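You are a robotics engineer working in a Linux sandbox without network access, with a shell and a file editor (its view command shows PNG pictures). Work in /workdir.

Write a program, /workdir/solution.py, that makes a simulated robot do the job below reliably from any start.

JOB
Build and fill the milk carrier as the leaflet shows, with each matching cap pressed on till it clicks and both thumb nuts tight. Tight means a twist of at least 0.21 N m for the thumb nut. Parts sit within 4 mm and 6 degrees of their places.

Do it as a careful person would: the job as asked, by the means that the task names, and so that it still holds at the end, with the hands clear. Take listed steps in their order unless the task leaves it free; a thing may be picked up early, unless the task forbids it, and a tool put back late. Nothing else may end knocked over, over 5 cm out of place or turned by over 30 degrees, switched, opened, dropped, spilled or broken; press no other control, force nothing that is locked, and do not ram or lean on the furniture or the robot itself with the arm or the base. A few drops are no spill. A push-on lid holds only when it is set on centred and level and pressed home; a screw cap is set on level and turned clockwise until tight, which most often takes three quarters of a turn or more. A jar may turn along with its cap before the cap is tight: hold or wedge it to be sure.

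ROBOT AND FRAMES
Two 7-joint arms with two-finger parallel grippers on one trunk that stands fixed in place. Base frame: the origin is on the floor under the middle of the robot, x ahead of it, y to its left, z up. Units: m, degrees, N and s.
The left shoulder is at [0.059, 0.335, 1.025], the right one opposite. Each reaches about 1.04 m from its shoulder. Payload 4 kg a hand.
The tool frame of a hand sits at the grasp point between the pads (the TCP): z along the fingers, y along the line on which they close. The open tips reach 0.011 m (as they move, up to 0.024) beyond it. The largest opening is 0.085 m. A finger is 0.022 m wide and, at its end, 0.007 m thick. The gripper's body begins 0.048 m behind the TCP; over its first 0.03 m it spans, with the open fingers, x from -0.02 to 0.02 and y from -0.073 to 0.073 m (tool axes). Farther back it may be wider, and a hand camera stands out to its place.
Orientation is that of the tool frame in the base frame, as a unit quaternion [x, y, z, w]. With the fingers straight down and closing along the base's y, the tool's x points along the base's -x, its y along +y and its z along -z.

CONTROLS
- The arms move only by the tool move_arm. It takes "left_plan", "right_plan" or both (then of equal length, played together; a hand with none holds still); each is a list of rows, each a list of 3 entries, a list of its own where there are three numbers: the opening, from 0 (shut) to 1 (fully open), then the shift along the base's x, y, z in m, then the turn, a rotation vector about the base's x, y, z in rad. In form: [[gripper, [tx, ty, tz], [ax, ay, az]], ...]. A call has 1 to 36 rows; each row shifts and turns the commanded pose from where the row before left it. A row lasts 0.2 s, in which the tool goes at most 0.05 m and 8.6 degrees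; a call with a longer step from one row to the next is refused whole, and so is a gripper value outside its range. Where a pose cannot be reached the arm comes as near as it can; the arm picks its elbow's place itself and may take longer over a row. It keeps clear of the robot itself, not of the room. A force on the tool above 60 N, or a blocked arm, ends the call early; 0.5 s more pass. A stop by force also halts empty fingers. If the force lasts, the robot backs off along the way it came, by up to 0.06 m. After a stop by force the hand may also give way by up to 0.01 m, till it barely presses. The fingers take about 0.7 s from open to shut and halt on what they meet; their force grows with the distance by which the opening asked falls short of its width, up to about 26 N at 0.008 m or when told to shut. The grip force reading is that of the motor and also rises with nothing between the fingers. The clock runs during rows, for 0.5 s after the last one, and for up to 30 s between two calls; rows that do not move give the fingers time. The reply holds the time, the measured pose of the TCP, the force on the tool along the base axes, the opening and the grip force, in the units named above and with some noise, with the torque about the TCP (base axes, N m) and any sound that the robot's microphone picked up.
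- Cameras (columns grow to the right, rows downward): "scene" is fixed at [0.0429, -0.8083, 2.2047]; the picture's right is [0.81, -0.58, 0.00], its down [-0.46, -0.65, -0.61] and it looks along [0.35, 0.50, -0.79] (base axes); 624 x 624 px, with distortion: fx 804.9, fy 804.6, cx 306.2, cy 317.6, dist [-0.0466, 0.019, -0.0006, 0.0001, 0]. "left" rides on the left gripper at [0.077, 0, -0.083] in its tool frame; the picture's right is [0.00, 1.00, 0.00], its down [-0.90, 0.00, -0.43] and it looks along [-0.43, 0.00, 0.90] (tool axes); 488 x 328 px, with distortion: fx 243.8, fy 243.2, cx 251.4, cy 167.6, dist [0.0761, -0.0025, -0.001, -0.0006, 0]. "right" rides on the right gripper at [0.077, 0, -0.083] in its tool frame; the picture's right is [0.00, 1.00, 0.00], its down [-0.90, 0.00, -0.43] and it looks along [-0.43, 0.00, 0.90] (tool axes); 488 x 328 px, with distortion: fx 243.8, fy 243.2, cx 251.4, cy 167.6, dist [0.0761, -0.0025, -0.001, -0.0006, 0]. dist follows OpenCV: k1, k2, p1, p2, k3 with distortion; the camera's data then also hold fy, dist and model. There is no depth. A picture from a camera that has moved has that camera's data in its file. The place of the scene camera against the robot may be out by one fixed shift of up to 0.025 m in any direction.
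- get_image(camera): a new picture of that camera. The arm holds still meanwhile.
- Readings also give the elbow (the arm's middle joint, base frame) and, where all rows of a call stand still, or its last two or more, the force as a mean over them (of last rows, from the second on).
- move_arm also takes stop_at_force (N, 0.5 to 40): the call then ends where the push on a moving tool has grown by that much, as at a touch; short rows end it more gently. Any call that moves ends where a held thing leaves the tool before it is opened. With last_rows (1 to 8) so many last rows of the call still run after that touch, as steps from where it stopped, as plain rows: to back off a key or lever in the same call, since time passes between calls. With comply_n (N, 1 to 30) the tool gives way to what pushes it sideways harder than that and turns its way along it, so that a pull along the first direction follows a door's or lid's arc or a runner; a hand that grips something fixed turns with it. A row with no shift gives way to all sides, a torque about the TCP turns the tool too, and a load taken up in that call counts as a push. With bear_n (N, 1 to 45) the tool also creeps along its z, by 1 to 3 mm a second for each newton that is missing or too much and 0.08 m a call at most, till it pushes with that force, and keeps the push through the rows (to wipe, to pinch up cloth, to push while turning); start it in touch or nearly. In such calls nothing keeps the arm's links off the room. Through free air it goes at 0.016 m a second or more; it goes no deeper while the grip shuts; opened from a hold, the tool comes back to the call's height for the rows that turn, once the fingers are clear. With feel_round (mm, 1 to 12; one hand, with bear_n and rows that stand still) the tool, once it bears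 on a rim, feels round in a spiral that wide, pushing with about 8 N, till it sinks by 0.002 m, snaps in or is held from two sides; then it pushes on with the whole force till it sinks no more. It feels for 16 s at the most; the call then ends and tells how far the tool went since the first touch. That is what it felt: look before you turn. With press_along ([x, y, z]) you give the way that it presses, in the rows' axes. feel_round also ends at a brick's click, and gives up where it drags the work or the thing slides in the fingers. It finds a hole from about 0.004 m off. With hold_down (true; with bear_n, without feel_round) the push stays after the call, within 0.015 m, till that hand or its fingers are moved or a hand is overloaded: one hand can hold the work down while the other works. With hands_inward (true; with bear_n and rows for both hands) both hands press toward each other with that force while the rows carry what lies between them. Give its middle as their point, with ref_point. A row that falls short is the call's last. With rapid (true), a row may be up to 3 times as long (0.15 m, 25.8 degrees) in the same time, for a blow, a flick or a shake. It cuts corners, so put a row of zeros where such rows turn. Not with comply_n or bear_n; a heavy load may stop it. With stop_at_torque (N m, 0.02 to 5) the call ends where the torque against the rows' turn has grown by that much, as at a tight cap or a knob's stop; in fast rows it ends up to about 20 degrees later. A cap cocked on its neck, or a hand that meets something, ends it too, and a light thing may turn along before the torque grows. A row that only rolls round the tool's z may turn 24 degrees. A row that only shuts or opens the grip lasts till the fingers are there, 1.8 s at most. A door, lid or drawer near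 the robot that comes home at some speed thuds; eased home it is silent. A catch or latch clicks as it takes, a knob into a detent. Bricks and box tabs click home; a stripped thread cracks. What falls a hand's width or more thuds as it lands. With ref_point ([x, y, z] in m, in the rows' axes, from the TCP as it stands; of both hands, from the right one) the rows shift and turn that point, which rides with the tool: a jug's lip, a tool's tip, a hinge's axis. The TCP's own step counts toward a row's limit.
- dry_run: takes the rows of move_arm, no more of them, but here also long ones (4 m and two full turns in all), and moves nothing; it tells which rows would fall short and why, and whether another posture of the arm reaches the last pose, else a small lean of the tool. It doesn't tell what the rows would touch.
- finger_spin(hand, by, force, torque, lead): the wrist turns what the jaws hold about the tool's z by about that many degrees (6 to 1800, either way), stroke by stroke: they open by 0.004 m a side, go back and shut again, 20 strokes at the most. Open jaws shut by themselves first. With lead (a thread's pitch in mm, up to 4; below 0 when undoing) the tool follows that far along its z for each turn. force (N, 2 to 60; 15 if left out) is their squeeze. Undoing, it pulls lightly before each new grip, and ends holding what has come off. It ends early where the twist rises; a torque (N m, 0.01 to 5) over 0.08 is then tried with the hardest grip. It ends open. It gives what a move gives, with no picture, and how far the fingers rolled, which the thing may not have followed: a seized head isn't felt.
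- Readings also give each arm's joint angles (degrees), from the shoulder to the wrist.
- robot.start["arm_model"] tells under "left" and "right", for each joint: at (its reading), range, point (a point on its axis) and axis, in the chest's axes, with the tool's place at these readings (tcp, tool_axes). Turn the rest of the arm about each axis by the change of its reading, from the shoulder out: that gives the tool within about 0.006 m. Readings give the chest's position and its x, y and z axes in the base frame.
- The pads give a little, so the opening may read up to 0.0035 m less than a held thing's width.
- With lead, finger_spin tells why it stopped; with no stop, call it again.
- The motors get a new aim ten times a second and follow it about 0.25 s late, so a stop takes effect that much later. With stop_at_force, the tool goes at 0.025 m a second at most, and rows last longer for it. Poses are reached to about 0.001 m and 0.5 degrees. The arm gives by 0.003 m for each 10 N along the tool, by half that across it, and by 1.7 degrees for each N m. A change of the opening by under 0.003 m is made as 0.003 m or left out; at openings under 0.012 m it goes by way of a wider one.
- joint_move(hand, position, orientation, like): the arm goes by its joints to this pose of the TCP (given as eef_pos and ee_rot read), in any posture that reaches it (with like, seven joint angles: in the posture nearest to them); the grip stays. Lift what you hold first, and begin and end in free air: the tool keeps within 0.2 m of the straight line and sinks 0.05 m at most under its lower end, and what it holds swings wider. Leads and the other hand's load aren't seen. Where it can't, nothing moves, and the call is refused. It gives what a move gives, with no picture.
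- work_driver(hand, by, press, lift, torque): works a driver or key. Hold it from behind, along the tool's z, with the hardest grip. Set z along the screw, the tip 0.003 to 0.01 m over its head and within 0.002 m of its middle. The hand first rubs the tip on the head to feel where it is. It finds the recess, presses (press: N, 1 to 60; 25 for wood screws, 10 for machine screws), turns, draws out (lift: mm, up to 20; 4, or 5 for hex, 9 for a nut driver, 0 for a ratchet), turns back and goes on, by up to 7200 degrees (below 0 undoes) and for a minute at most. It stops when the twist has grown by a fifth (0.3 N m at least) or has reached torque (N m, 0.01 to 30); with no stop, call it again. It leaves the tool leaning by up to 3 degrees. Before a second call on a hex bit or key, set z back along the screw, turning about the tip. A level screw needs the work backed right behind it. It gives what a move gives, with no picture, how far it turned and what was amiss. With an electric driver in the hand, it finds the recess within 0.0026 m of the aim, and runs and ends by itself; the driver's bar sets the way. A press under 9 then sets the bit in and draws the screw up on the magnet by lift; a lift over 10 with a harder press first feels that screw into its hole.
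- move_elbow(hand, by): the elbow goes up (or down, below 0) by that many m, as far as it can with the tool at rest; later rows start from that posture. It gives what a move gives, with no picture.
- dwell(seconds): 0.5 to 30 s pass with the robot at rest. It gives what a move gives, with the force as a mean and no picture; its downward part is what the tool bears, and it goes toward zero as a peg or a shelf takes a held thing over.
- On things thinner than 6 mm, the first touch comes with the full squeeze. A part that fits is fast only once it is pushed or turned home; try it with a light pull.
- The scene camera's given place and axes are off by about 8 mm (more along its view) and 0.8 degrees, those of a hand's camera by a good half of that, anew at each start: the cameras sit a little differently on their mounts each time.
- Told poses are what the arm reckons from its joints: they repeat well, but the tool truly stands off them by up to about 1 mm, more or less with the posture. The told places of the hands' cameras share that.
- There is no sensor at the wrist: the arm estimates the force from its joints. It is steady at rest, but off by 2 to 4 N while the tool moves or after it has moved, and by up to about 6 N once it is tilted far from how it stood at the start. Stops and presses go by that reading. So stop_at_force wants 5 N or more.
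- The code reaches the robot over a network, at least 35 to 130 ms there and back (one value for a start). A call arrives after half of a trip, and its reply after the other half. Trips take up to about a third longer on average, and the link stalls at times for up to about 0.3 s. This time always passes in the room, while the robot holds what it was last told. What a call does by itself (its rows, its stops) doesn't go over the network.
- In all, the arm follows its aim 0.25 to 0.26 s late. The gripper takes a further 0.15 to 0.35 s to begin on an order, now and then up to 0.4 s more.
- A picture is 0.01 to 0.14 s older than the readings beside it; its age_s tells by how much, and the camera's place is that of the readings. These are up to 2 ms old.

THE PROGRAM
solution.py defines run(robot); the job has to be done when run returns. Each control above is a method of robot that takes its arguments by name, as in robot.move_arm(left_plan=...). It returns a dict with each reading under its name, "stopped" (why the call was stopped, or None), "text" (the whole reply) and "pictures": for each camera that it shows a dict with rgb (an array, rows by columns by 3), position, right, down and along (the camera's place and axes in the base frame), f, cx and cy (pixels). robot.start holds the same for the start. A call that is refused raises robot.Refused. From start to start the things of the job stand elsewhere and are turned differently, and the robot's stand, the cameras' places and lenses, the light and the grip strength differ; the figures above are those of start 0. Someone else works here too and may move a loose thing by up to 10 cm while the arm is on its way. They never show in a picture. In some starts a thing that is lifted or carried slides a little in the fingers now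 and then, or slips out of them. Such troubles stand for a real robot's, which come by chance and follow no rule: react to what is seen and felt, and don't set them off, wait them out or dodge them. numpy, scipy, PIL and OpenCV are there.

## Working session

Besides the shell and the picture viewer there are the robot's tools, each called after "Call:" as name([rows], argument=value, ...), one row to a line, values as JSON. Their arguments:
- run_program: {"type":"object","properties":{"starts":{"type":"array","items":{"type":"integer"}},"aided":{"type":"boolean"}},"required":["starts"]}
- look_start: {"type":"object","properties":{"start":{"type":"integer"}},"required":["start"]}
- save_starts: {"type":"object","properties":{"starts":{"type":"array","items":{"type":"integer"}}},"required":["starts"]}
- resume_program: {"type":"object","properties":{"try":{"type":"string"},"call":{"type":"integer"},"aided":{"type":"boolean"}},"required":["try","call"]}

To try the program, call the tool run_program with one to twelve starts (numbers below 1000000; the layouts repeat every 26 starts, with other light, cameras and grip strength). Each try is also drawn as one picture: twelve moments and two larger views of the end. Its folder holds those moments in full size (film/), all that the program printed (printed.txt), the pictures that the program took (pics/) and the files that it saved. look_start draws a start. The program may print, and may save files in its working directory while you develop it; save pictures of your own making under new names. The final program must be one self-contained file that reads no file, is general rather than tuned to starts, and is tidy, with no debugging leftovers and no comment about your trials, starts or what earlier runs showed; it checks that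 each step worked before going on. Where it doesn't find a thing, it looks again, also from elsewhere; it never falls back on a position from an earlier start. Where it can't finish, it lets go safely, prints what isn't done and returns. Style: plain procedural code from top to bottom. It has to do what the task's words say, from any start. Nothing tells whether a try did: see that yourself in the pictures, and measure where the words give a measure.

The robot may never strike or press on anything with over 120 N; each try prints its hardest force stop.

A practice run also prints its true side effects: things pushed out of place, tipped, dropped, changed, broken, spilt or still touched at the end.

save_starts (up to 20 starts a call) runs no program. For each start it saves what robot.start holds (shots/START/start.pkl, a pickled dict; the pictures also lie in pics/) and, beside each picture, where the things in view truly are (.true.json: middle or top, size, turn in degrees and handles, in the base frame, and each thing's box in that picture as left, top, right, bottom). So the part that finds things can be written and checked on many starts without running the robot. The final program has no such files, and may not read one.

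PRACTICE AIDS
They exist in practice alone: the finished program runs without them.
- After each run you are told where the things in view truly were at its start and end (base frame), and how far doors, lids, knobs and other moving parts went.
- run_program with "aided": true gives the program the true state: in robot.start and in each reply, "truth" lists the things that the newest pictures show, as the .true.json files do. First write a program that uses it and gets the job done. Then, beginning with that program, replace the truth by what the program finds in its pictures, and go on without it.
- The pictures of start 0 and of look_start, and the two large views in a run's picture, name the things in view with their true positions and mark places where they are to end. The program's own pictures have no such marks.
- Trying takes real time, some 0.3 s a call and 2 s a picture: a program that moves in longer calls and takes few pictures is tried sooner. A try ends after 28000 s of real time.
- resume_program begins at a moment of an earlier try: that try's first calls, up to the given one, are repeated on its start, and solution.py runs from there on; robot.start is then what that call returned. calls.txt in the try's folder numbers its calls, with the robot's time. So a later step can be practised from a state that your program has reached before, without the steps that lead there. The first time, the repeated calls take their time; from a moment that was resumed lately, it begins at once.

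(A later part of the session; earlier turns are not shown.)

View /tmp/m.png

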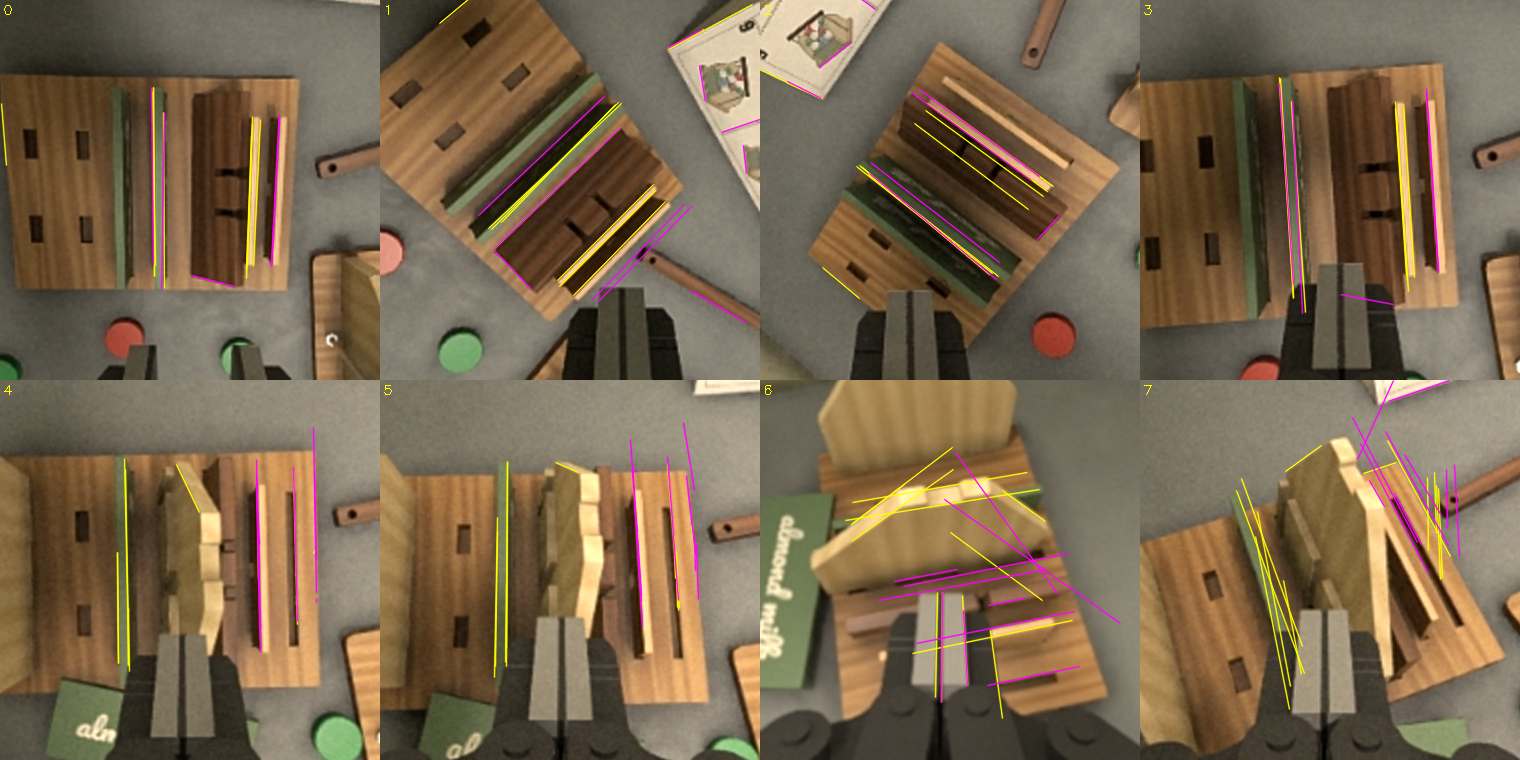

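```bash
cd /workdir && wc -l src/*.py dev/*.py && cat src/a_base.py src/b_models.py
```

```text
   310 src/a_base.py
   209 src/b_models.py
   335 src/c_vision.py
   145 src/c_wvision2.py
   237 src/d_plan.py
   278 src/e_look.py
   353 src/f_handle.py
   251 src/g_build.py
    11 dev/b1.py
    16 dev/b2.py
    36 dev/b3.py
     5 dev/b4.py
    13 dev/c1.py
    29 dev/c2.py
     5 dev/data.py
     6 dev/e1.py
     4 dev/e10.py
    14 dev/e11.py
    16 dev/e12.py
    11 dev/e13.py
     7 dev/e14.py
    18 dev/e15.py
     7 dev/e16.py
    25 dev/e17.py
    11 dev/e18.py
    28 dev/e19.py
    14 dev/e2.py
     7 dev/e20.py
    16 dev/e21.py
    11 dev/e22.py
    16 dev/e23.py
    19 dev/e24.py
    18 dev/e25.py
    10 dev/e26.py
     9 dev/e27.py
    11 dev/e28.py
     4 dev/e29.py
    24 dev/e3.py
    29 dev/e4.py
     9 dev/e5.py
    24 dev/e6.py
    21 dev/e7.py
    23 dev/e8.py
    14 dev/e9.py
    11 dev/ed.py
    10 dev/f2.py
    11 dev/f3.py
    32 dev/fd.py
    11 dev/fe.py
    35 dev/feas.py
    42 dev/fit.py
     4 dev/head.py
   109 dev/hooks.py
    75 dev/lib.py
     8 dev/make.py
    18 dev/mont.py
    22 dev/off.py
     7 dev/ov.py
    25 dev/p1.py
    33 dev/p2.py
     6 dev/raw.py
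    22 dev/routes.py
     9 dev/show.py
    86 dev/sim.py
    27 dev/slid.py
    46 dev/survey_data.py
    32 dev/t1.py
    34 dev/t2.py
    21 dev/t3.py
    30 dev/vis.py
    12 dev/wrapper.py
    21 dev/x1.py
    34 dev/x2.py
     6 dev/x3.py
  3498 total
"""Build the milk carrier, fill it, cap the bottles and screw the handle on.

Things are modelled as boxes and edges. Colours find them, their edges give their exact
places, and every move is checked against the boxes before it is made.
Lengths are in metres and angles in radians. A "frame" is a 4 x 4 pose. A "pose" of a hand is
(x, y, z, twist, lean about x, lean about y), where twist is the heading of its camera side.
"""
import itertools
from collections import namedtuple

import cv2
import numpy as np
from scipy.optimize import least_squares
from scipy.sparse import csr_matrix
from scipy.sparse.csgraph import dijkstra
from scipy.spatial.transform import Rotation

DEG = np.pi / 180
TABLE = 0.74
SIDES = ("left", "right")
DOWN = np.diag([1.0, -1.0, -1.0])
UP = np.array([0, 0, 1.0, 0, 0, 0])
NOTHING = np.zeros((0, 4, 4))
WIDEST = 0.085
WRIST, UPPER_ARM, FOREARM = 0.3097, 0.4208, 0.3143
CAMERA_AT = np.array([0.077, 0.0, -0.083])
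CAMERA_AXES = np.array([[0, 1, 0], [-0.9027, 0, -0.4303], [-0.4303, 0, 0.9027]]).T

STATE = {}   # the robot and its last reply
HANDS = {}   # for each hand: shoulder, aim, opening, camera mount, what it holds and how
THINGS = {}  # for each thing found: its kind and its frame


class Trouble(Exception):
    """A step could not be done."""


class Dropped(Trouble):
    """A thing has left the fingers; the arguments are its name and the hand."""


# ---------------------------------------------------------------- geometry

def frame(x=0.0, y=0.0, z=0.0, yaw=0.0, tilt=(0.0, 0.0)):
    result = np.eye(4)
    result[:3, :3] = cv2.Rodrigues(np.array([0.0, 0.0, yaw]))[0] @ cv2.Rodrigues(np.array([*tilt, 0.0], float))[0]
    result[:3, 3] = x, y, z
    return result


def placed(where, points):
    return np.asarray(points) @ where[:3, :3].T + where[:3, 3]


def yaw_of(where):
    return np.arctan2(where[1, 0], where[0, 0])


def wrapped(angle, period=2 * np.pi):
    return (angle + period / 2) % period - period / 2


def unit(vectors):
    return vectors / (np.linalg.norm(vectors, axis=-1, keepdims=True) + 1e-12)


def box(x0, x1, y0, y1, z0, z1):
    """A box as a matrix whose columns are its three half axes and its middle."""
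    result = np.diag([abs(x1 - x0) / 2, abs(y1 - y0) / 2, abs(z1 - z0) / 2, 1.0])
    result[:3, 3] = (x0 + x1) / 2, (y0 + y1) / 2, (z0 + z1) / 2
    return result


def beam(start, end, across):
    """A box from start to end with the half axis `across` and a third one of across[3]."""
    result = np.eye(4)
    along = (np.array(end) - start) / 2
    result[:3] = np.column_stack([along, across[:3], unit(np.cross(along, across[:3])) * across[3], along + start])
    return result


def cylinder(radius, z0, z1):
    return [frame(yaw=k * 45 * DEG) @ box(-0.96 * radius, 0.96 * radius, -0.4 * radius, 0.4 * radius, z0, z1)
            for k in range(4)]


def gaps(moving, fixed, far=0.03):
    """For each set of boxes in `moving`, its least distance from the `fixed` boxes, up to `far`."""
    result = np.full(len(moving), far)
    if not len(fixed):
        return result
    apart = np.abs(moving[:, :, None, :3, 3] - fixed[:, :3, 3])
    apart -= np.abs(moving[:, :, None, :3, :3]).sum(-1) + np.abs(fixed[:, :3, :3]).sum(-1)
    k, i, j = np.nonzero(apart.max(-1) < far)
    a, b = moving[k, i, :3], fixed[j, :3]
    rows_a, rows_b = a[:, :, :3].transpose(0, 2, 1), b[:, :, :3].transpose(0, 2, 1)
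    crossed = np.cross(unit(rows_a)[:, :, None], unit(rows_b)[:, None]).reshape(-1, 9, 3)
    axes = unit(np.concatenate([rows_a, rows_b, crossed + 1e-9], 1))
    gap = np.abs(axes @ (a - b)[:, :, 3:])[..., 0] - np.abs(axes @ a[:, :, :3]).sum(2) - np.abs(axes @ b[:, :, :3]).sum(2)
    np.minimum.at(result, k, gap.max(1))
    return result


def hidden(eye, points, boxes, slack=0.0015):
    """Which points a box hides from the eye."""
    if not len(boxes):
        return np.zeros(len(points), bool)
    inverse = np.linalg.inv(boxes)
    start = inverse[:, :3, :3] @ eye + inverse[:, :3, 3]
    step = np.einsum("bij,pj->pbi", inverse[:, :3, :3], points - eye) + 1e-12
    near, far = (-np.sign(step) - start) / step, (np.sign(step) - start) / step
    through = np.minimum(far.min(2), 1) - np.maximum(near.max(2), 0)
    return through.max(1) * np.linalg.norm(points - eye, axis=1) > slack


# ---------------------------------------------------------------- the hands

def tip_of(opening):
    """How far the finger tips reach beyond the TCP."""
    return np.sqrt(0.0602 ** 2 - (opening / 2 - 0.0047) ** 2) - 0.0358


def hand_boxes(opening):
    tip, half, swing = tip_of(opening), opening / 2, 0.8 * (1 - opening / WIDEST) - 0.119
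    boxes = [box(-0.02, 0.02, -0.045, 0.045, -0.08, -0.048), box(-0.0375, 0.0375, -0.044, 0.044, -0.14, -0.075),
             box(-0.056, -0.03, -0.025, 0.025, -0.118, -0.08), box(0.03, 0.1, -0.016, 0.016, -0.118, -0.08),
             box(-0.047, 0.083, -0.047, 0.047, -0.175, -0.133), box(-0.046, 0.046, -0.046, 0.046, -0.36, -0.175)]
    for s in (-1, 1):
        knuckle = np.array([0, s * (0.0306 + 0.0317 * np.cos(swing)), -0.083 + 0.0317 * np.sin(swing)])
        boxes += [box(-0.011, 0.011, s * half, s * (half + 0.008), tip - 0.038, tip),
                  box(-0.009, 0.009, s * half, s * (half + 0.0145), tip - 0.038, tip - 0.008),
                  box(-0.0195, 0.0195, s * (half + 0.001), s * (half + 0.031), tip - 0.06, tip - 0.038),
                  beam([0, s * (half + 0.025), tip - 0.048], knuckle, [0.0195, 0, 0, 0.0075]),
                  box(-0.0195, 0.0195, s * 0.03, knuckle[1] + s * 0.0075, -0.095, knuckle[2] + 0.007)]
    return np.array(boxes)


def frames_of(poses):
    poses = np.atleast_2d(poses)
    result = np.tile(np.eye(4), (len(poses), 1, 1))
    turn = Rotation.from_rotvec(poses[:, 3:4] * [0, 0, 1]) * Rotation.from_rotvec(poses[:, [4, 5, 5]] * [1, 1, 0])
    result[:, :3, :3] = turn.as_matrix() @ DOWN
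    result[:, :3, 3] = poses[:, :3]
    return result


def frame_of(pose):
    return frames_of(pose)[0]


def azimuth(side, point):
    away = np.asarray(point)[..., :2] - HANDS[side]["shoulder"][:2]
    return np.arctan2(away[..., 1], away[..., 0])


def poses_of(side, frames, twist_near=None):
    """The poses for tool frames, with the twist that keeps the last joint nearest to its middle."""
    frames = np.reshape(frames, (-1, 4, 4))
    turn = Rotation.from_matrix(frames[:, :3, :3] @ DOWN)
    near = azimuth(side, frames[:, :3, 3] - WRIST * frames[:, :3, 2]) if twist_near is None else twist_near
    twist = near + wrapped(2 * np.arctan2(*turn.as_quat().T[2:]) - near)
    lean = (Rotation.from_rotvec(-twist[:, None] * [0, 0, 1]) * turn).as_rotvec()
    return np.column_stack([frames[:, :3, 3], twist, lean[:, :2]])


def pose_of(side, where, twist_near=None):
    return poses_of(side, where, twist_near)[0]


def other(side):
    return SIDES[side == "left"]


def parking(side):
    heading = HANDS[side]["heading"]
    return np.array([*(HANDS[side]["shoulder"][:2] + 0.38 * np.array([np.cos(heading), np.sin(heading)])), 1.1, heading, 0, -15 * DEG])


def limits(side, poses):
    """With the elbow on top, the margins of the wrist's distance from the shoulder and from the parked hand, of its bend and of its roll."""
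    poses = np.atleast_2d(poses)
    frames = frames_of(poses)
    across, along = frames[:, :3, 0], frames[:, :3, 2]
    wrist = frames[:, :3, 3] - WRIST * along
    line = wrist - HANDS[side]["shoulder"]
    distance = np.linalg.norm(line, axis=1)
    line = unit(line)
    cosine = np.clip((distance ** 2 + FOREARM ** 2 - UPPER_ARM ** 2) / (2 * distance * FOREARM), -1, 1)[:, None]
    forearm = cosine * line - np.sqrt(1 - cosine ** 2) * unit([0, 0, 1] - line * line[:, 2:])
    bend = np.arccos(np.clip((forearm * along).sum(1), -1, 1))
    rough = poses[:, 3] - azimuth(side, wrist)
    roll = rough + wrapped(np.arctan2((np.cross(across, forearm) * along).sum(1), (across * forearm).sum(1)) - rough)
    parked = np.linalg.norm(wrist[:, :2] - parking(other(side))[:2], axis=1)
    return np.array([0.727 - distance, distance - 0.35, parked - 0.24,
                     0.2 * (113 * DEG - bend), 0.2 * (bend - 18 * DEG), 0.2 * (167 * DEG - np.abs(roll))])


def reach(side, poses):
    """How far inside the arm's easy reach the poses lie; below zero they lie outside it."""
    return limits(side, poses).min(0)


def between(poses, step=0.045, turn=8 * DEG):
    """The poses after the first one, with as many put between them as the steps need."""
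    result = []
    for a, b in zip(poses[:-1], poses[1:]):
        count = int(max(1, np.ceil(np.linalg.norm((b - a)[:3]) / step - 1e-6), np.ceil(np.linalg.norm((b - a)[3:]) / turn - 1e-6)))
        while count > 1 and turned(np.linspace(a, b, count + 1)).max() > turn:
            count += 1
        result.extend(np.linspace(a, b, count + 1)[1:])
    return np.array(result)


def gone(poses):
    """The length of the way up to each pose, with turns counted as the way of a point on a part's rim."""
    return np.concatenate([[0], np.cumsum(np.linalg.norm(np.diff(poses, axis=0) * [1, 1, 1, 0.15, 0.15, 0.15], axis=1))])


def evenly(poses, step):
    """Poses at even steps along the way through these, after the first one, starting and ending gently."""
    way = gone(poses)
    times = np.linspace(0, 1, int(way[-1] / step) + 4)
    speeds = np.minimum(np.minimum(times[1:], 1 - times[:-1]) * len(times), 3)
    return np.column_stack([np.interp(np.cumsum(speeds) / speeds.sum() * way[-1], way, values) for values in np.transpose(poses)])


def turns(poses):
    axes = frames_of(poses)[:, :3, :3]
    return Rotation.from_matrix(axes[1:] @ axes[:-1].transpose(0, 2, 1)).as_rotvec()


def turned(poses):
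    return np.linalg.norm(turns(poses), axis=1)


def tool(side):
    """The tool frame as the arm last read it."""
    reply = STATE["reply"]
    result = np.eye(4)
    result[:3, :3] = Rotation.from_quat(reply[side + "_ee_rot"]).as_matrix()
    result[:3, 3] = reply[side + "_eef_pos"]
    return result


def reading(side, name):
    return np.array(STATE["reply"][side + "_" + name], float)


def read_pose(side):
    roll = HANDS[side]["roll sign"] * reading(side, "joint angles")[6] * DEG
    where = tool(side)
    return pose_of(side, where, azimuth(side, where[:3, 3] - WRIST * where[:3, 2]) + roll)


def begin(robot):
    STATE.clear()
    THINGS.clear()
    STATE.update(robot=robot, reply=robot.start, clicks=0)
    chest = np.array(robot.start["chest axes"], float)
    for side in SIDES:
        model = robot.start["arm_model"][side]
        HANDS[side] = {"shoulder": robot.start["chest position"] + np.array(model["point"][1]) @ chest,
                       "roll sign": -np.sign(np.dot(model["axis"][6], model["tool_axes"][2])),
                       "opening": WIDEST, "mount": np.zeros(6), "holds": None, "hold": None, "grip": np.eye(4)}
        HANDS[side]["aim"] = read_pose(side)
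        HANDS[side]["heading"] = azimuth(side, HANDS[side]["aim"])


def rows_for(side, path):
    """The arm takes rows to four decimals, so they are rounded in such a way that the errors don't add up."""
    grip = float(np.clip(HANDS[side]["opening"] / WIDEST, 0, 1))
    sums = np.hstack([path[:, :3], np.cumsum(np.vstack([np.zeros(3), turns(path)]), axis=0)])
    return [[grip, row[:3], row[3:]] for row in np.diff(sums.round(4), axis=0).round(4).tolist()]


def take_reply(reply):
    STATE["reply"] = reply
    STATE["clicks"] += "snap" in str(reply.get("heard"))
    for side, hand in HANDS.items():
        if hand["holds"]:
            THINGS[hand["holds"]]["at"] = tool(side) @ hand["grip"]
    return reply


def play(paths, **options):
    """Lead each hand along its path of poses. Returns why the arms were stopped, or None."""
    plans = {side: rows_for(side, path) for side, path in paths.items()}
    for first in range(0, max(map(len, plans.values())), 36):
        stopped = take_reply(STATE["robot"].move_arm(**{side + "_plan": rows[first:first + 36] for side, rows in plans.items()}, **options))["stopped"]
        if stopped:
            break
    for side, path in paths.items():
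        error = pose_of(side, tool(side), path[-1, 3]) - path[-1]
        if not stopped and "bear_n" not in options and (np.abs(error).max() > 0.04 or np.linalg.norm(error[:3]) > 0.007):
            stopped = "fell short"
        if stopped and "row's line" in stopped:
            line = np.vstack([path[0], between(path, 0.0002, 0.2 * DEG)])
            HANDS[side]["aim"] = line[np.argmin(np.linalg.norm((line - path[-1] - error) * [1, 1, 1, 0.03, 0.03, 0.03], axis=1))]
        else:
            HANDS[side]["aim"] = read_pose(side) if stopped or "bear_n" in options else path[-1]
    return stopped


def move(side, *poses, step=0.045, turn=8 * DEG, rest=0, opening=None, **options):
    """Go through the poses in straight lines and rest for some rows. Returns why the arm was stopped, or None."""
    hand = HANDS[side]
    if opening is not None:
        hand["opening"] = opening
    path = np.array([hand["aim"], *between([hand["aim"], *poses], step, turn)])
    return play({side: np.concatenate([path, np.tile(path[-1], (rest if poses else max(rest, 1), 1))])}, **options)

# ---------------------------------------------------------------- the things

# Each colour is a range of log(red / green), log(green / blue) and log brightness, against the table's grey.
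COLOURS = {"grey": (-0.07, 0.07, -0.09, 0.09, -1.0, 0.55), "white": (-0.13, 0.12, -0.2, 0.15, 0.08, 9),
           "wood": (0.1, 0.36, 0.2, 0.5, -0.9, 9), "brown": (0.18, 0.45, 0.05, 0.3, -1.2, 0.3),
           "red": (0.42, 9, -0.15, 0.42, -1.6, 9), "green": (-9, -0.2, 0.12, 9, -1.2, 9),
           "olive": (-0.3, -0.03, 0.1, 0.5, -1.3, 0.5), "blue": (-9, -0.22, -9, -0.1, -1.2, 9),
           "yellow": (-0.1, 0.42, 0.55, 9, -0.6, 9), "cream": (-0.15, 0.3, 0.25, 9, 0.35, 9),
           "dark": (-9, 9, -9, 9, -9, -0.35), "dull": (-0.1, 0.1, -0.12, 0.16, -1.2, 0.6)}


def colours(*names):
    return sum(2 ** list(COLOURS).index(name) for name in names)


def circle(radius, x=0.0, y=0.0, count=24):
    angles = np.arange(count) * 2 * np.pi / count
    return np.column_stack([x + radius * np.cos(angles), y + radius * np.sin(angles)])


def oblong(half_x, half_y, x=0.0, y=0.0, corner=0.0):
    cut = [(half_x, half_y - corner), (half_x - corner, half_y)] if corner else [(half_x, half_y)]
    half = np.array(cut + [(-a, b) for a, b in cut[::-1]])
    return np.vstack([half, -half]) + [x, y]


def prism(outline, low, high, upright=False, ends=(0, 1), sides=True, spacing=0.004, shortest=0.0):
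    """Points on the edges of a prism over a counter-clockwise outline; an upright one lies in the x-z plane.

    Each row holds the point, the edge's direction, the normals of its two faces and their widths.
    """
    outline = np.column_stack([outline, np.zeros(len(outline))])
    steps = np.roll(outline, -1, 0) - outline
    lengths, up = np.linalg.norm(steps, axis=1), np.array([0, 0, 1.0])
    normals = np.cross(unit(steps), up)
    lines = []
    for i, start in enumerate(outline):
        if lengths[i] > shortest:
            lines += [(start + up * (low, high)[end], steps[i], up * (2 * end - 1), normals[i],
                       np.ptp(outline @ normals[i]), high - low) for end in ends]
        if sides:
            lines.append((start + up * low, up * (high - low), normals[i - 1], normals[i], lengths[i - 1], lengths[i]))
    rows = []
    for start, step, first, second, *widths in lines:
        count = max(1, int(np.linalg.norm(step) / spacing))
        rows += [[*(start + step * (k + 0.5) / count), *unit(step), *first, *second, *widths] for k in range(count)]
    rows = np.array(rows)
    if upright:
        rows[:, :12] = (rows[:, :12].reshape(-1, 4, 3)[:, :, [0, 2, 1]] * [1, -1, 1]).reshape(-1, 12)
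    return rows


def ring(radius, height, count=12):
    return prism(circle(radius, count=count), height - 0.005, height, ends=(1,), sides=False)


def probes(*groups):
    """Points with the colours expected there, from (colours, points in plan, height).

    Colours below zero are ones that must not be there. Each group counts alike. The first point is the key one.
    On round things, x points to the camera.
    """
    return np.array([[x, y, z, tint, 1 / len(plan) / len(groups)] for tint, plan, z in groups for x, y in plan])


def kind(boxes, edges, samples=None, height=TABLE, symmetry=0):
    """`height` is that of its frame on the table, `symmetry` the turn after which it looks the same, 0 for round things."""
    edges = np.vstack(edges)
    return {"boxes": np.array(boxes), "edges": edges, "probes": samples, "height": height, "symmetry": symmetry,
            "radius": np.linalg.norm(edges[:, :2], axis=1).max()}


def cross_edges(places, y0, y1, z, count):
    """Short edges across a board at these places on each side of its middle, closely sampled so that they weigh against its long ones."""
    return np.array([[s * x, y, z, 0, 1, 0, 0, 0, 1, 0, 0, -1, 1, 1]
                     for x in places for s in (-1, 1) for y in np.linspace(y0 + 0.0015, y1 - 0.0015, count)])


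def board(length, thickness, height, slots=(), top=()):
    """A plain board, with slots given as (left, right, mouth, end) and with the places of the short edges across its top."""
    edges = [prism(oblong(length / 2, thickness / 2), 0, height), cross_edges([length / 2, *top], -thickness / 2, thickness / 2, height, 9)]
    for left, right, mouth, end in slots:
        slot = prism(oblong((right - left) / 2, abs(end - mouth) / 2, (left + right) / 2, (mouth + end) / 2)[::-1], -thickness / 2, thickness / 2, True, sides=False, spacing=0.002)
        edges[0] = edges[0][(np.abs(edges[0][:, 2] - mouth) > 1e-4) | (edges[0][:, 0] < left) | (edges[0][:, 0] > right)]
        edges.append(slot[np.abs(slot[:, 2] - mouth) > 0.003])
    return kind([box(-length / 2, length / 2, -thickness / 2, thickness / 2, 0, height)], edges, symmetry=np.pi)


def end_board():
    boxes = [box(-0.083, 0.083, -0.005, 0.005, 0, 0.079), box(-0.0242, 0.0242, -0.005, 0.005, 0.079, 0.16)]
    half = [(0.083, 0), (0.083, 0.079), (0.0242, 0.166)]
    edges = [prism(half + [(-x, z) for x, z in half[::-1]], -0.005, 0.005, True)]
    edges[0] = edges[0][(edges[0][:, 2] < 0.162) | (np.abs(edges[0][:, 0]) > 0.011)]
    for s in (-1, 1):
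        boxes += [beam([s * 0.0623, 0, 0.065], [s * 0.0038, 0, 0.152], [0, 0.005, 0, 0.025]),
                  box(s * 0.01, s * 0.0242, -0.005, 0.005, 0.16, 0.166), box(s * 0.0285, s * 0.0515, -0.005, 0.005, -0.012, 0),
                  box(s * 0.0075, s * 0.063, 0.005, 0.011, 0, 0.071), box(s * 0.075, s * 0.083, 0.005, 0.011, 0, 0.071)]
        edges.append(prism(oblong(0.0277, 0.003, s * 0.0353, 0.008), 0, 0.071, ends=(1,), sides=False, shortest=0.01))
    edges += [cross_edges([x], -0.005, 0.005, z, 7) for x, z in ((0.01, 0.1603), (0.0101, 0.1633), (0.0242, 0.165), (0.083, 0.0783))]
    edges += [cross_edges([0.0831], -0.005, 0.011, 0.0005, 9), cross_edges([0.008, 0.063, 0.0757, 0.0815], 0.006, 0.011, 0.071, 4)]
    return kind(boxes, edges, height=TABLE + 0.012, symmetry=2 * np.pi)


def bore(radius, low, high, count=8):
    """The rims of a round hole, as far as they can be seen from its two ends."""
    return prism(circle(radius, count=count)[::-1], low, high, sides=False)


def disc(radius, tint, boxes, edges):
    return kind(boxes, edges, probes((tint, circle(0.65 * radius, count=8), 0.016), (colours("dull"), circle(radius + 0.016, count=12), 0.007)))


def pad_strips():
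    """The light strips on the sides of the shut pads, with x toward the wrist and z toward the camera."""
    edges = np.vstack([prism(oblong(0.017, 0.0025, -0.0037, s * 0.00323), 0, 0.011, ends=(1,), sides=False, spacing=0.0015) for s in (-1, 1)])
    edges[:, 9:] = 0, 0, -1, 1, 1
    return kind([box(-0.024, 0.01, -0.005, 0.005, 0, 0.001)], [edges], symmetry=np.pi)


GREY, WHITE, WOOD, BLUE, PAINT = colours("grey"), colours("white"), colours("wood"), colours("blue"), colours("red", "green")
MORTISES = [(x, y) for x in (-0.04, 0.04) for y in (-0.091, 0.091)]
ROD, ROD_TOP = 0.108, 0.193
SHEET, PADS = frame(tilt=(0, 30 * DEG)), frame(tilt=(0, 90 * DEG))
KINDS = {
    "floor": kind([box(-0.088, 0.088, -0.124, 0.124, -0.016, 0)]
                  + [box(-0.003, 0.003, y - 0.003, y + 0.003, 0, ROD_TOP) for y in (-ROD, ROD)],
                  [prism(oblong(0.088, 0.124, corner=0.01), -0.016, 0, ends=(1,), sides=False, shortest=0.02, spacing=0.005)]
                  + [prism(oblong(0.0125, 0.0056, *at)[::-1], -0.016, 0, ends=(1,), sides=False) for at in MORTISES],
                  probes((WOOD, np.vstack([[0, 0], oblong(0.078, 0.114, corner=0.05), oblong(0.078, 0.114)]), 0),
                         (-WOOD, oblong(0.1, 0.136, corner=0.05), -0.008), (colours("dark"), MORTISES, 0)),
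                  TABLE + 0.016, np.pi),
    "rack": kind([box(-0.1, 0.1, -0.089, 0.182, 0, 0.02)],
                 [prism(oblong(0.1, 0.1355, y=0.0465), 0, 0.02, ends=(1,), sides=False, spacing=0.006)],
                 probes((colours("wood", "brown"), [(0, 0)] + [(x, y) for x in (-0.02, 0.02) for y in (0.11, 0.158)], 0.06),
                        (colours("olive"), [(x, y) for x in (0, -0.07, 0.07) for y in (0.036, 0.07)], 0.07),
                        (WOOD, [(x, y) for x in (-0.092, 0.092) for y in (-0.08, -0.04, 0.02, 0.06)], 0.02),
                        (GREY, [(x, y) for x in (-0.118, 0.118) for y in (-0.07, 0, 0.06)] + [(-0.06, -0.1), (0.06, -0.1)], 0.01)),
                 symmetry=2 * np.pi),
    "table": kind([box(-0.4, 0.8, 0, 0.2, 0, 1.0), box(0, 0.8, -1.2, 0, -0.05, -0.001)],
                  [prism([(0, 0), (0, -0.8), (0.001, -0.001), (0.5, 0)], -0.001, 0, ends=(1,), sides=False, spacing=0.012)],
                  probes((GREY, [(0.025, -0.025), (0.15, -0.025), (0.3, -0.025), (0.45, -0.025)], 0),
                         (GREY, [(0.015, -0.1 * k) for k in range(1, 9)], 0),
                         (-GREY, [(0.1 * k, 0.012) for k in range(5)], 0),
                         (-GREY, [(-0.015, -0.1 * k) for k in range(1, 9)], 0)), symmetry=2 * np.pi),
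    "leaflet": kind([SHEET @ box(0, 0.004, -0.21, 0.21, 0, 0.3)],
                    [prism([(0, 0.21), (0, -0.21), (0.001, -0.21), (0.001, 0.21)], 0, 0.001, ends=(1,), sides=False, shortest=0.1, spacing=0.008)],
                    probes((WHITE, [(0.007, 0.05 * k) for k in (0, -4, -3, -2, -1, 1, 2, 3, 4)], 0.012),
                           (GREY, [(-0.012, 0.05 * k) for k in range(-4, 5)], 0),
                           (WHITE, [(0.03, -0.203), (0.03, 0.203)], 0.052), (GREY, [(0.02, -0.225), (0.02, 0.225)], 0.035)),
                    symmetry=2 * np.pi),
    "pads": pad_strips(),
    "end board": end_board(),
    "long divider": board(0.171, 0.012, 0.06, [(x - 0.0035, x + 0.0035, 0.06, 0.03) for x in (-0.018, 0.018)], (0.013, 0.023)),
    "side board": board(0.171, 0.008, 0.07),
    "short divider": board(0.128, 0.006, 0.06, [(-0.0065, 0.0065, 0, 0.03)]),
    "block": kind([box(-0.026, 0.026, -0.0115, 0.0115, 0, 0.098), box(-0.006, 0.006, -0.006, 0.006, 0.098, 0.104)],
                  [prism(circle(0.004, count=16) + np.repeat(oblong(0.0228, 0.0087), 4, 0), 0.001, 0.099, ends=()),
                   prism(oblong(0.0267, 0.0126, corner=0.003), 0.001, 0.099, sides=False, spacing=0.002, shortest=0.01), ring(0.0085, 0.104, 20)],
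                  probes((BLUE, np.vstack([[0, 0], oblong(0.02, 0.007)]), 0.04), (BLUE, oblong(0.02, 0.007), 0.099), (WHITE, [(0, 0)], 0.104),
                         (-BLUE, oblong(0.036, 0.022, corner=0.015), 0.11)), symmetry=np.pi),
    "bottle": kind(cylinder(0.027, 0, 0.1) + cylinder(0.022, 0.1, 0.116) + cylinder(0.0165, 0.116, 0.14),
                   [ring(0.0166, 0.1396, 36), prism(circle(0.0271), 0.043, 0.084, spacing=0.006), prism(circle(0.0268), 0.001, 0.04, ends=(0,), sides=False)],
                   probes((PAINT, [(0.026, 0), (0.023, -0.013), (0.023, 0.013)], 0.052), (PAINT, [(0.026, 0), (0.017, -0.019), (0.017, 0.019)], 0.075),
                          (-PAINT, [(0.027, 0)], 0.015), (-PAINT, [(0.025, 0), (0, -0.034), (0, 0.034)], 0.1),
                          (WHITE | GREY, circle(0.012, count=6), 0.14), (WHITE, circle(0.012, count=6), 0.14))),
    "cap": disc(0.02, PAINT, cylinder(0.02, 0, 0.016), [prism(circle(0.02), 0, 0.016), bore(0.0175, 0, 0.014, 24)[::2]]),
    "nut": disc(0.014, colours("yellow", "cream"), cylinder(0.014, 0.006, 0.016) + cylinder(0.007, 0, 0.006),
                [prism(circle(0.014), 0.006, 0.016), prism(circle(0.007, count=16), 0, 0.006, ends=(0,)), bore(0.0035, 0, 0.016)]),
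    "bar": kind([box(-0.12, 0.12, -0.0085, 0.0085, 0, 0.016)],
                [prism(oblong(0.12, 0.0085), 0, 0.016)] + [bore(0.004, 0, 0.016) + np.eye(14)[0] * x for x in (-ROD, ROD)],
                probes((colours("brown"), [(0.023 * k, 0) for k in (0, -5, -4, -3, -2, -1, 1, 2, 3, 4, 5)], 0.014),
                       (colours("dull"), [(x, y) for x in (-0.09, 0, 0.09) for y in (-0.022, 0.022)], 0.008),
                       (colours("dull"), [(-0.132, 0), (0.132, 0)], 0.008)), symmetry=np.pi),
}
# The boards in the rack: name, kind and the place of each one's foot.
RACK = [("short divider 1", "short divider", -0.068, 0.005), ("short divider 2", "short divider", -0.036, 0.005),
        ("long divider", "long divider", 0.0, 0.005), ("side board 1", "side board", 0.036, 0.005),
        ("side board 2", "side board", 0.07, 0.005), ("end board 1", "end board", 0.11, 0.018), ("end board 2", "end board", 0.158, 0.018)]
PLAIN = ("long divider", "side board", "short divider", "bar")
LOOSE = {"block": 2, "bottle": 4, "bar": 1, "cap": 4, "nut": 2}


def add_thing(name, of_kind, where, on=None):
    THINGS[name] = {"kind": of_kind, "at": where, "on": on}


def named(of_kind):
    return sorted(name for name, thing in THINGS.items() if thing["kind"] == of_kind)


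def members(name):
    """A thing and the parts that it carries, as the rack and the floor do."""
    return [name] + [part for part, thing in THINGS.items() if thing["on"] == name]


def set_frame(name, where):
    shift = where @ np.linalg.inv(THINGS[name]["at"])
    for part in members(name):
        THINGS[part]["at"] = shift @ THINGS[part]["at"]


def model_of(name):
    return KINDS[THINGS[name]["kind"]]


def boxes_of(names):
    return np.concatenate([NOTHING] + [THINGS[name]["at"] @ model_of(name)["boxes"] for name in names])
```

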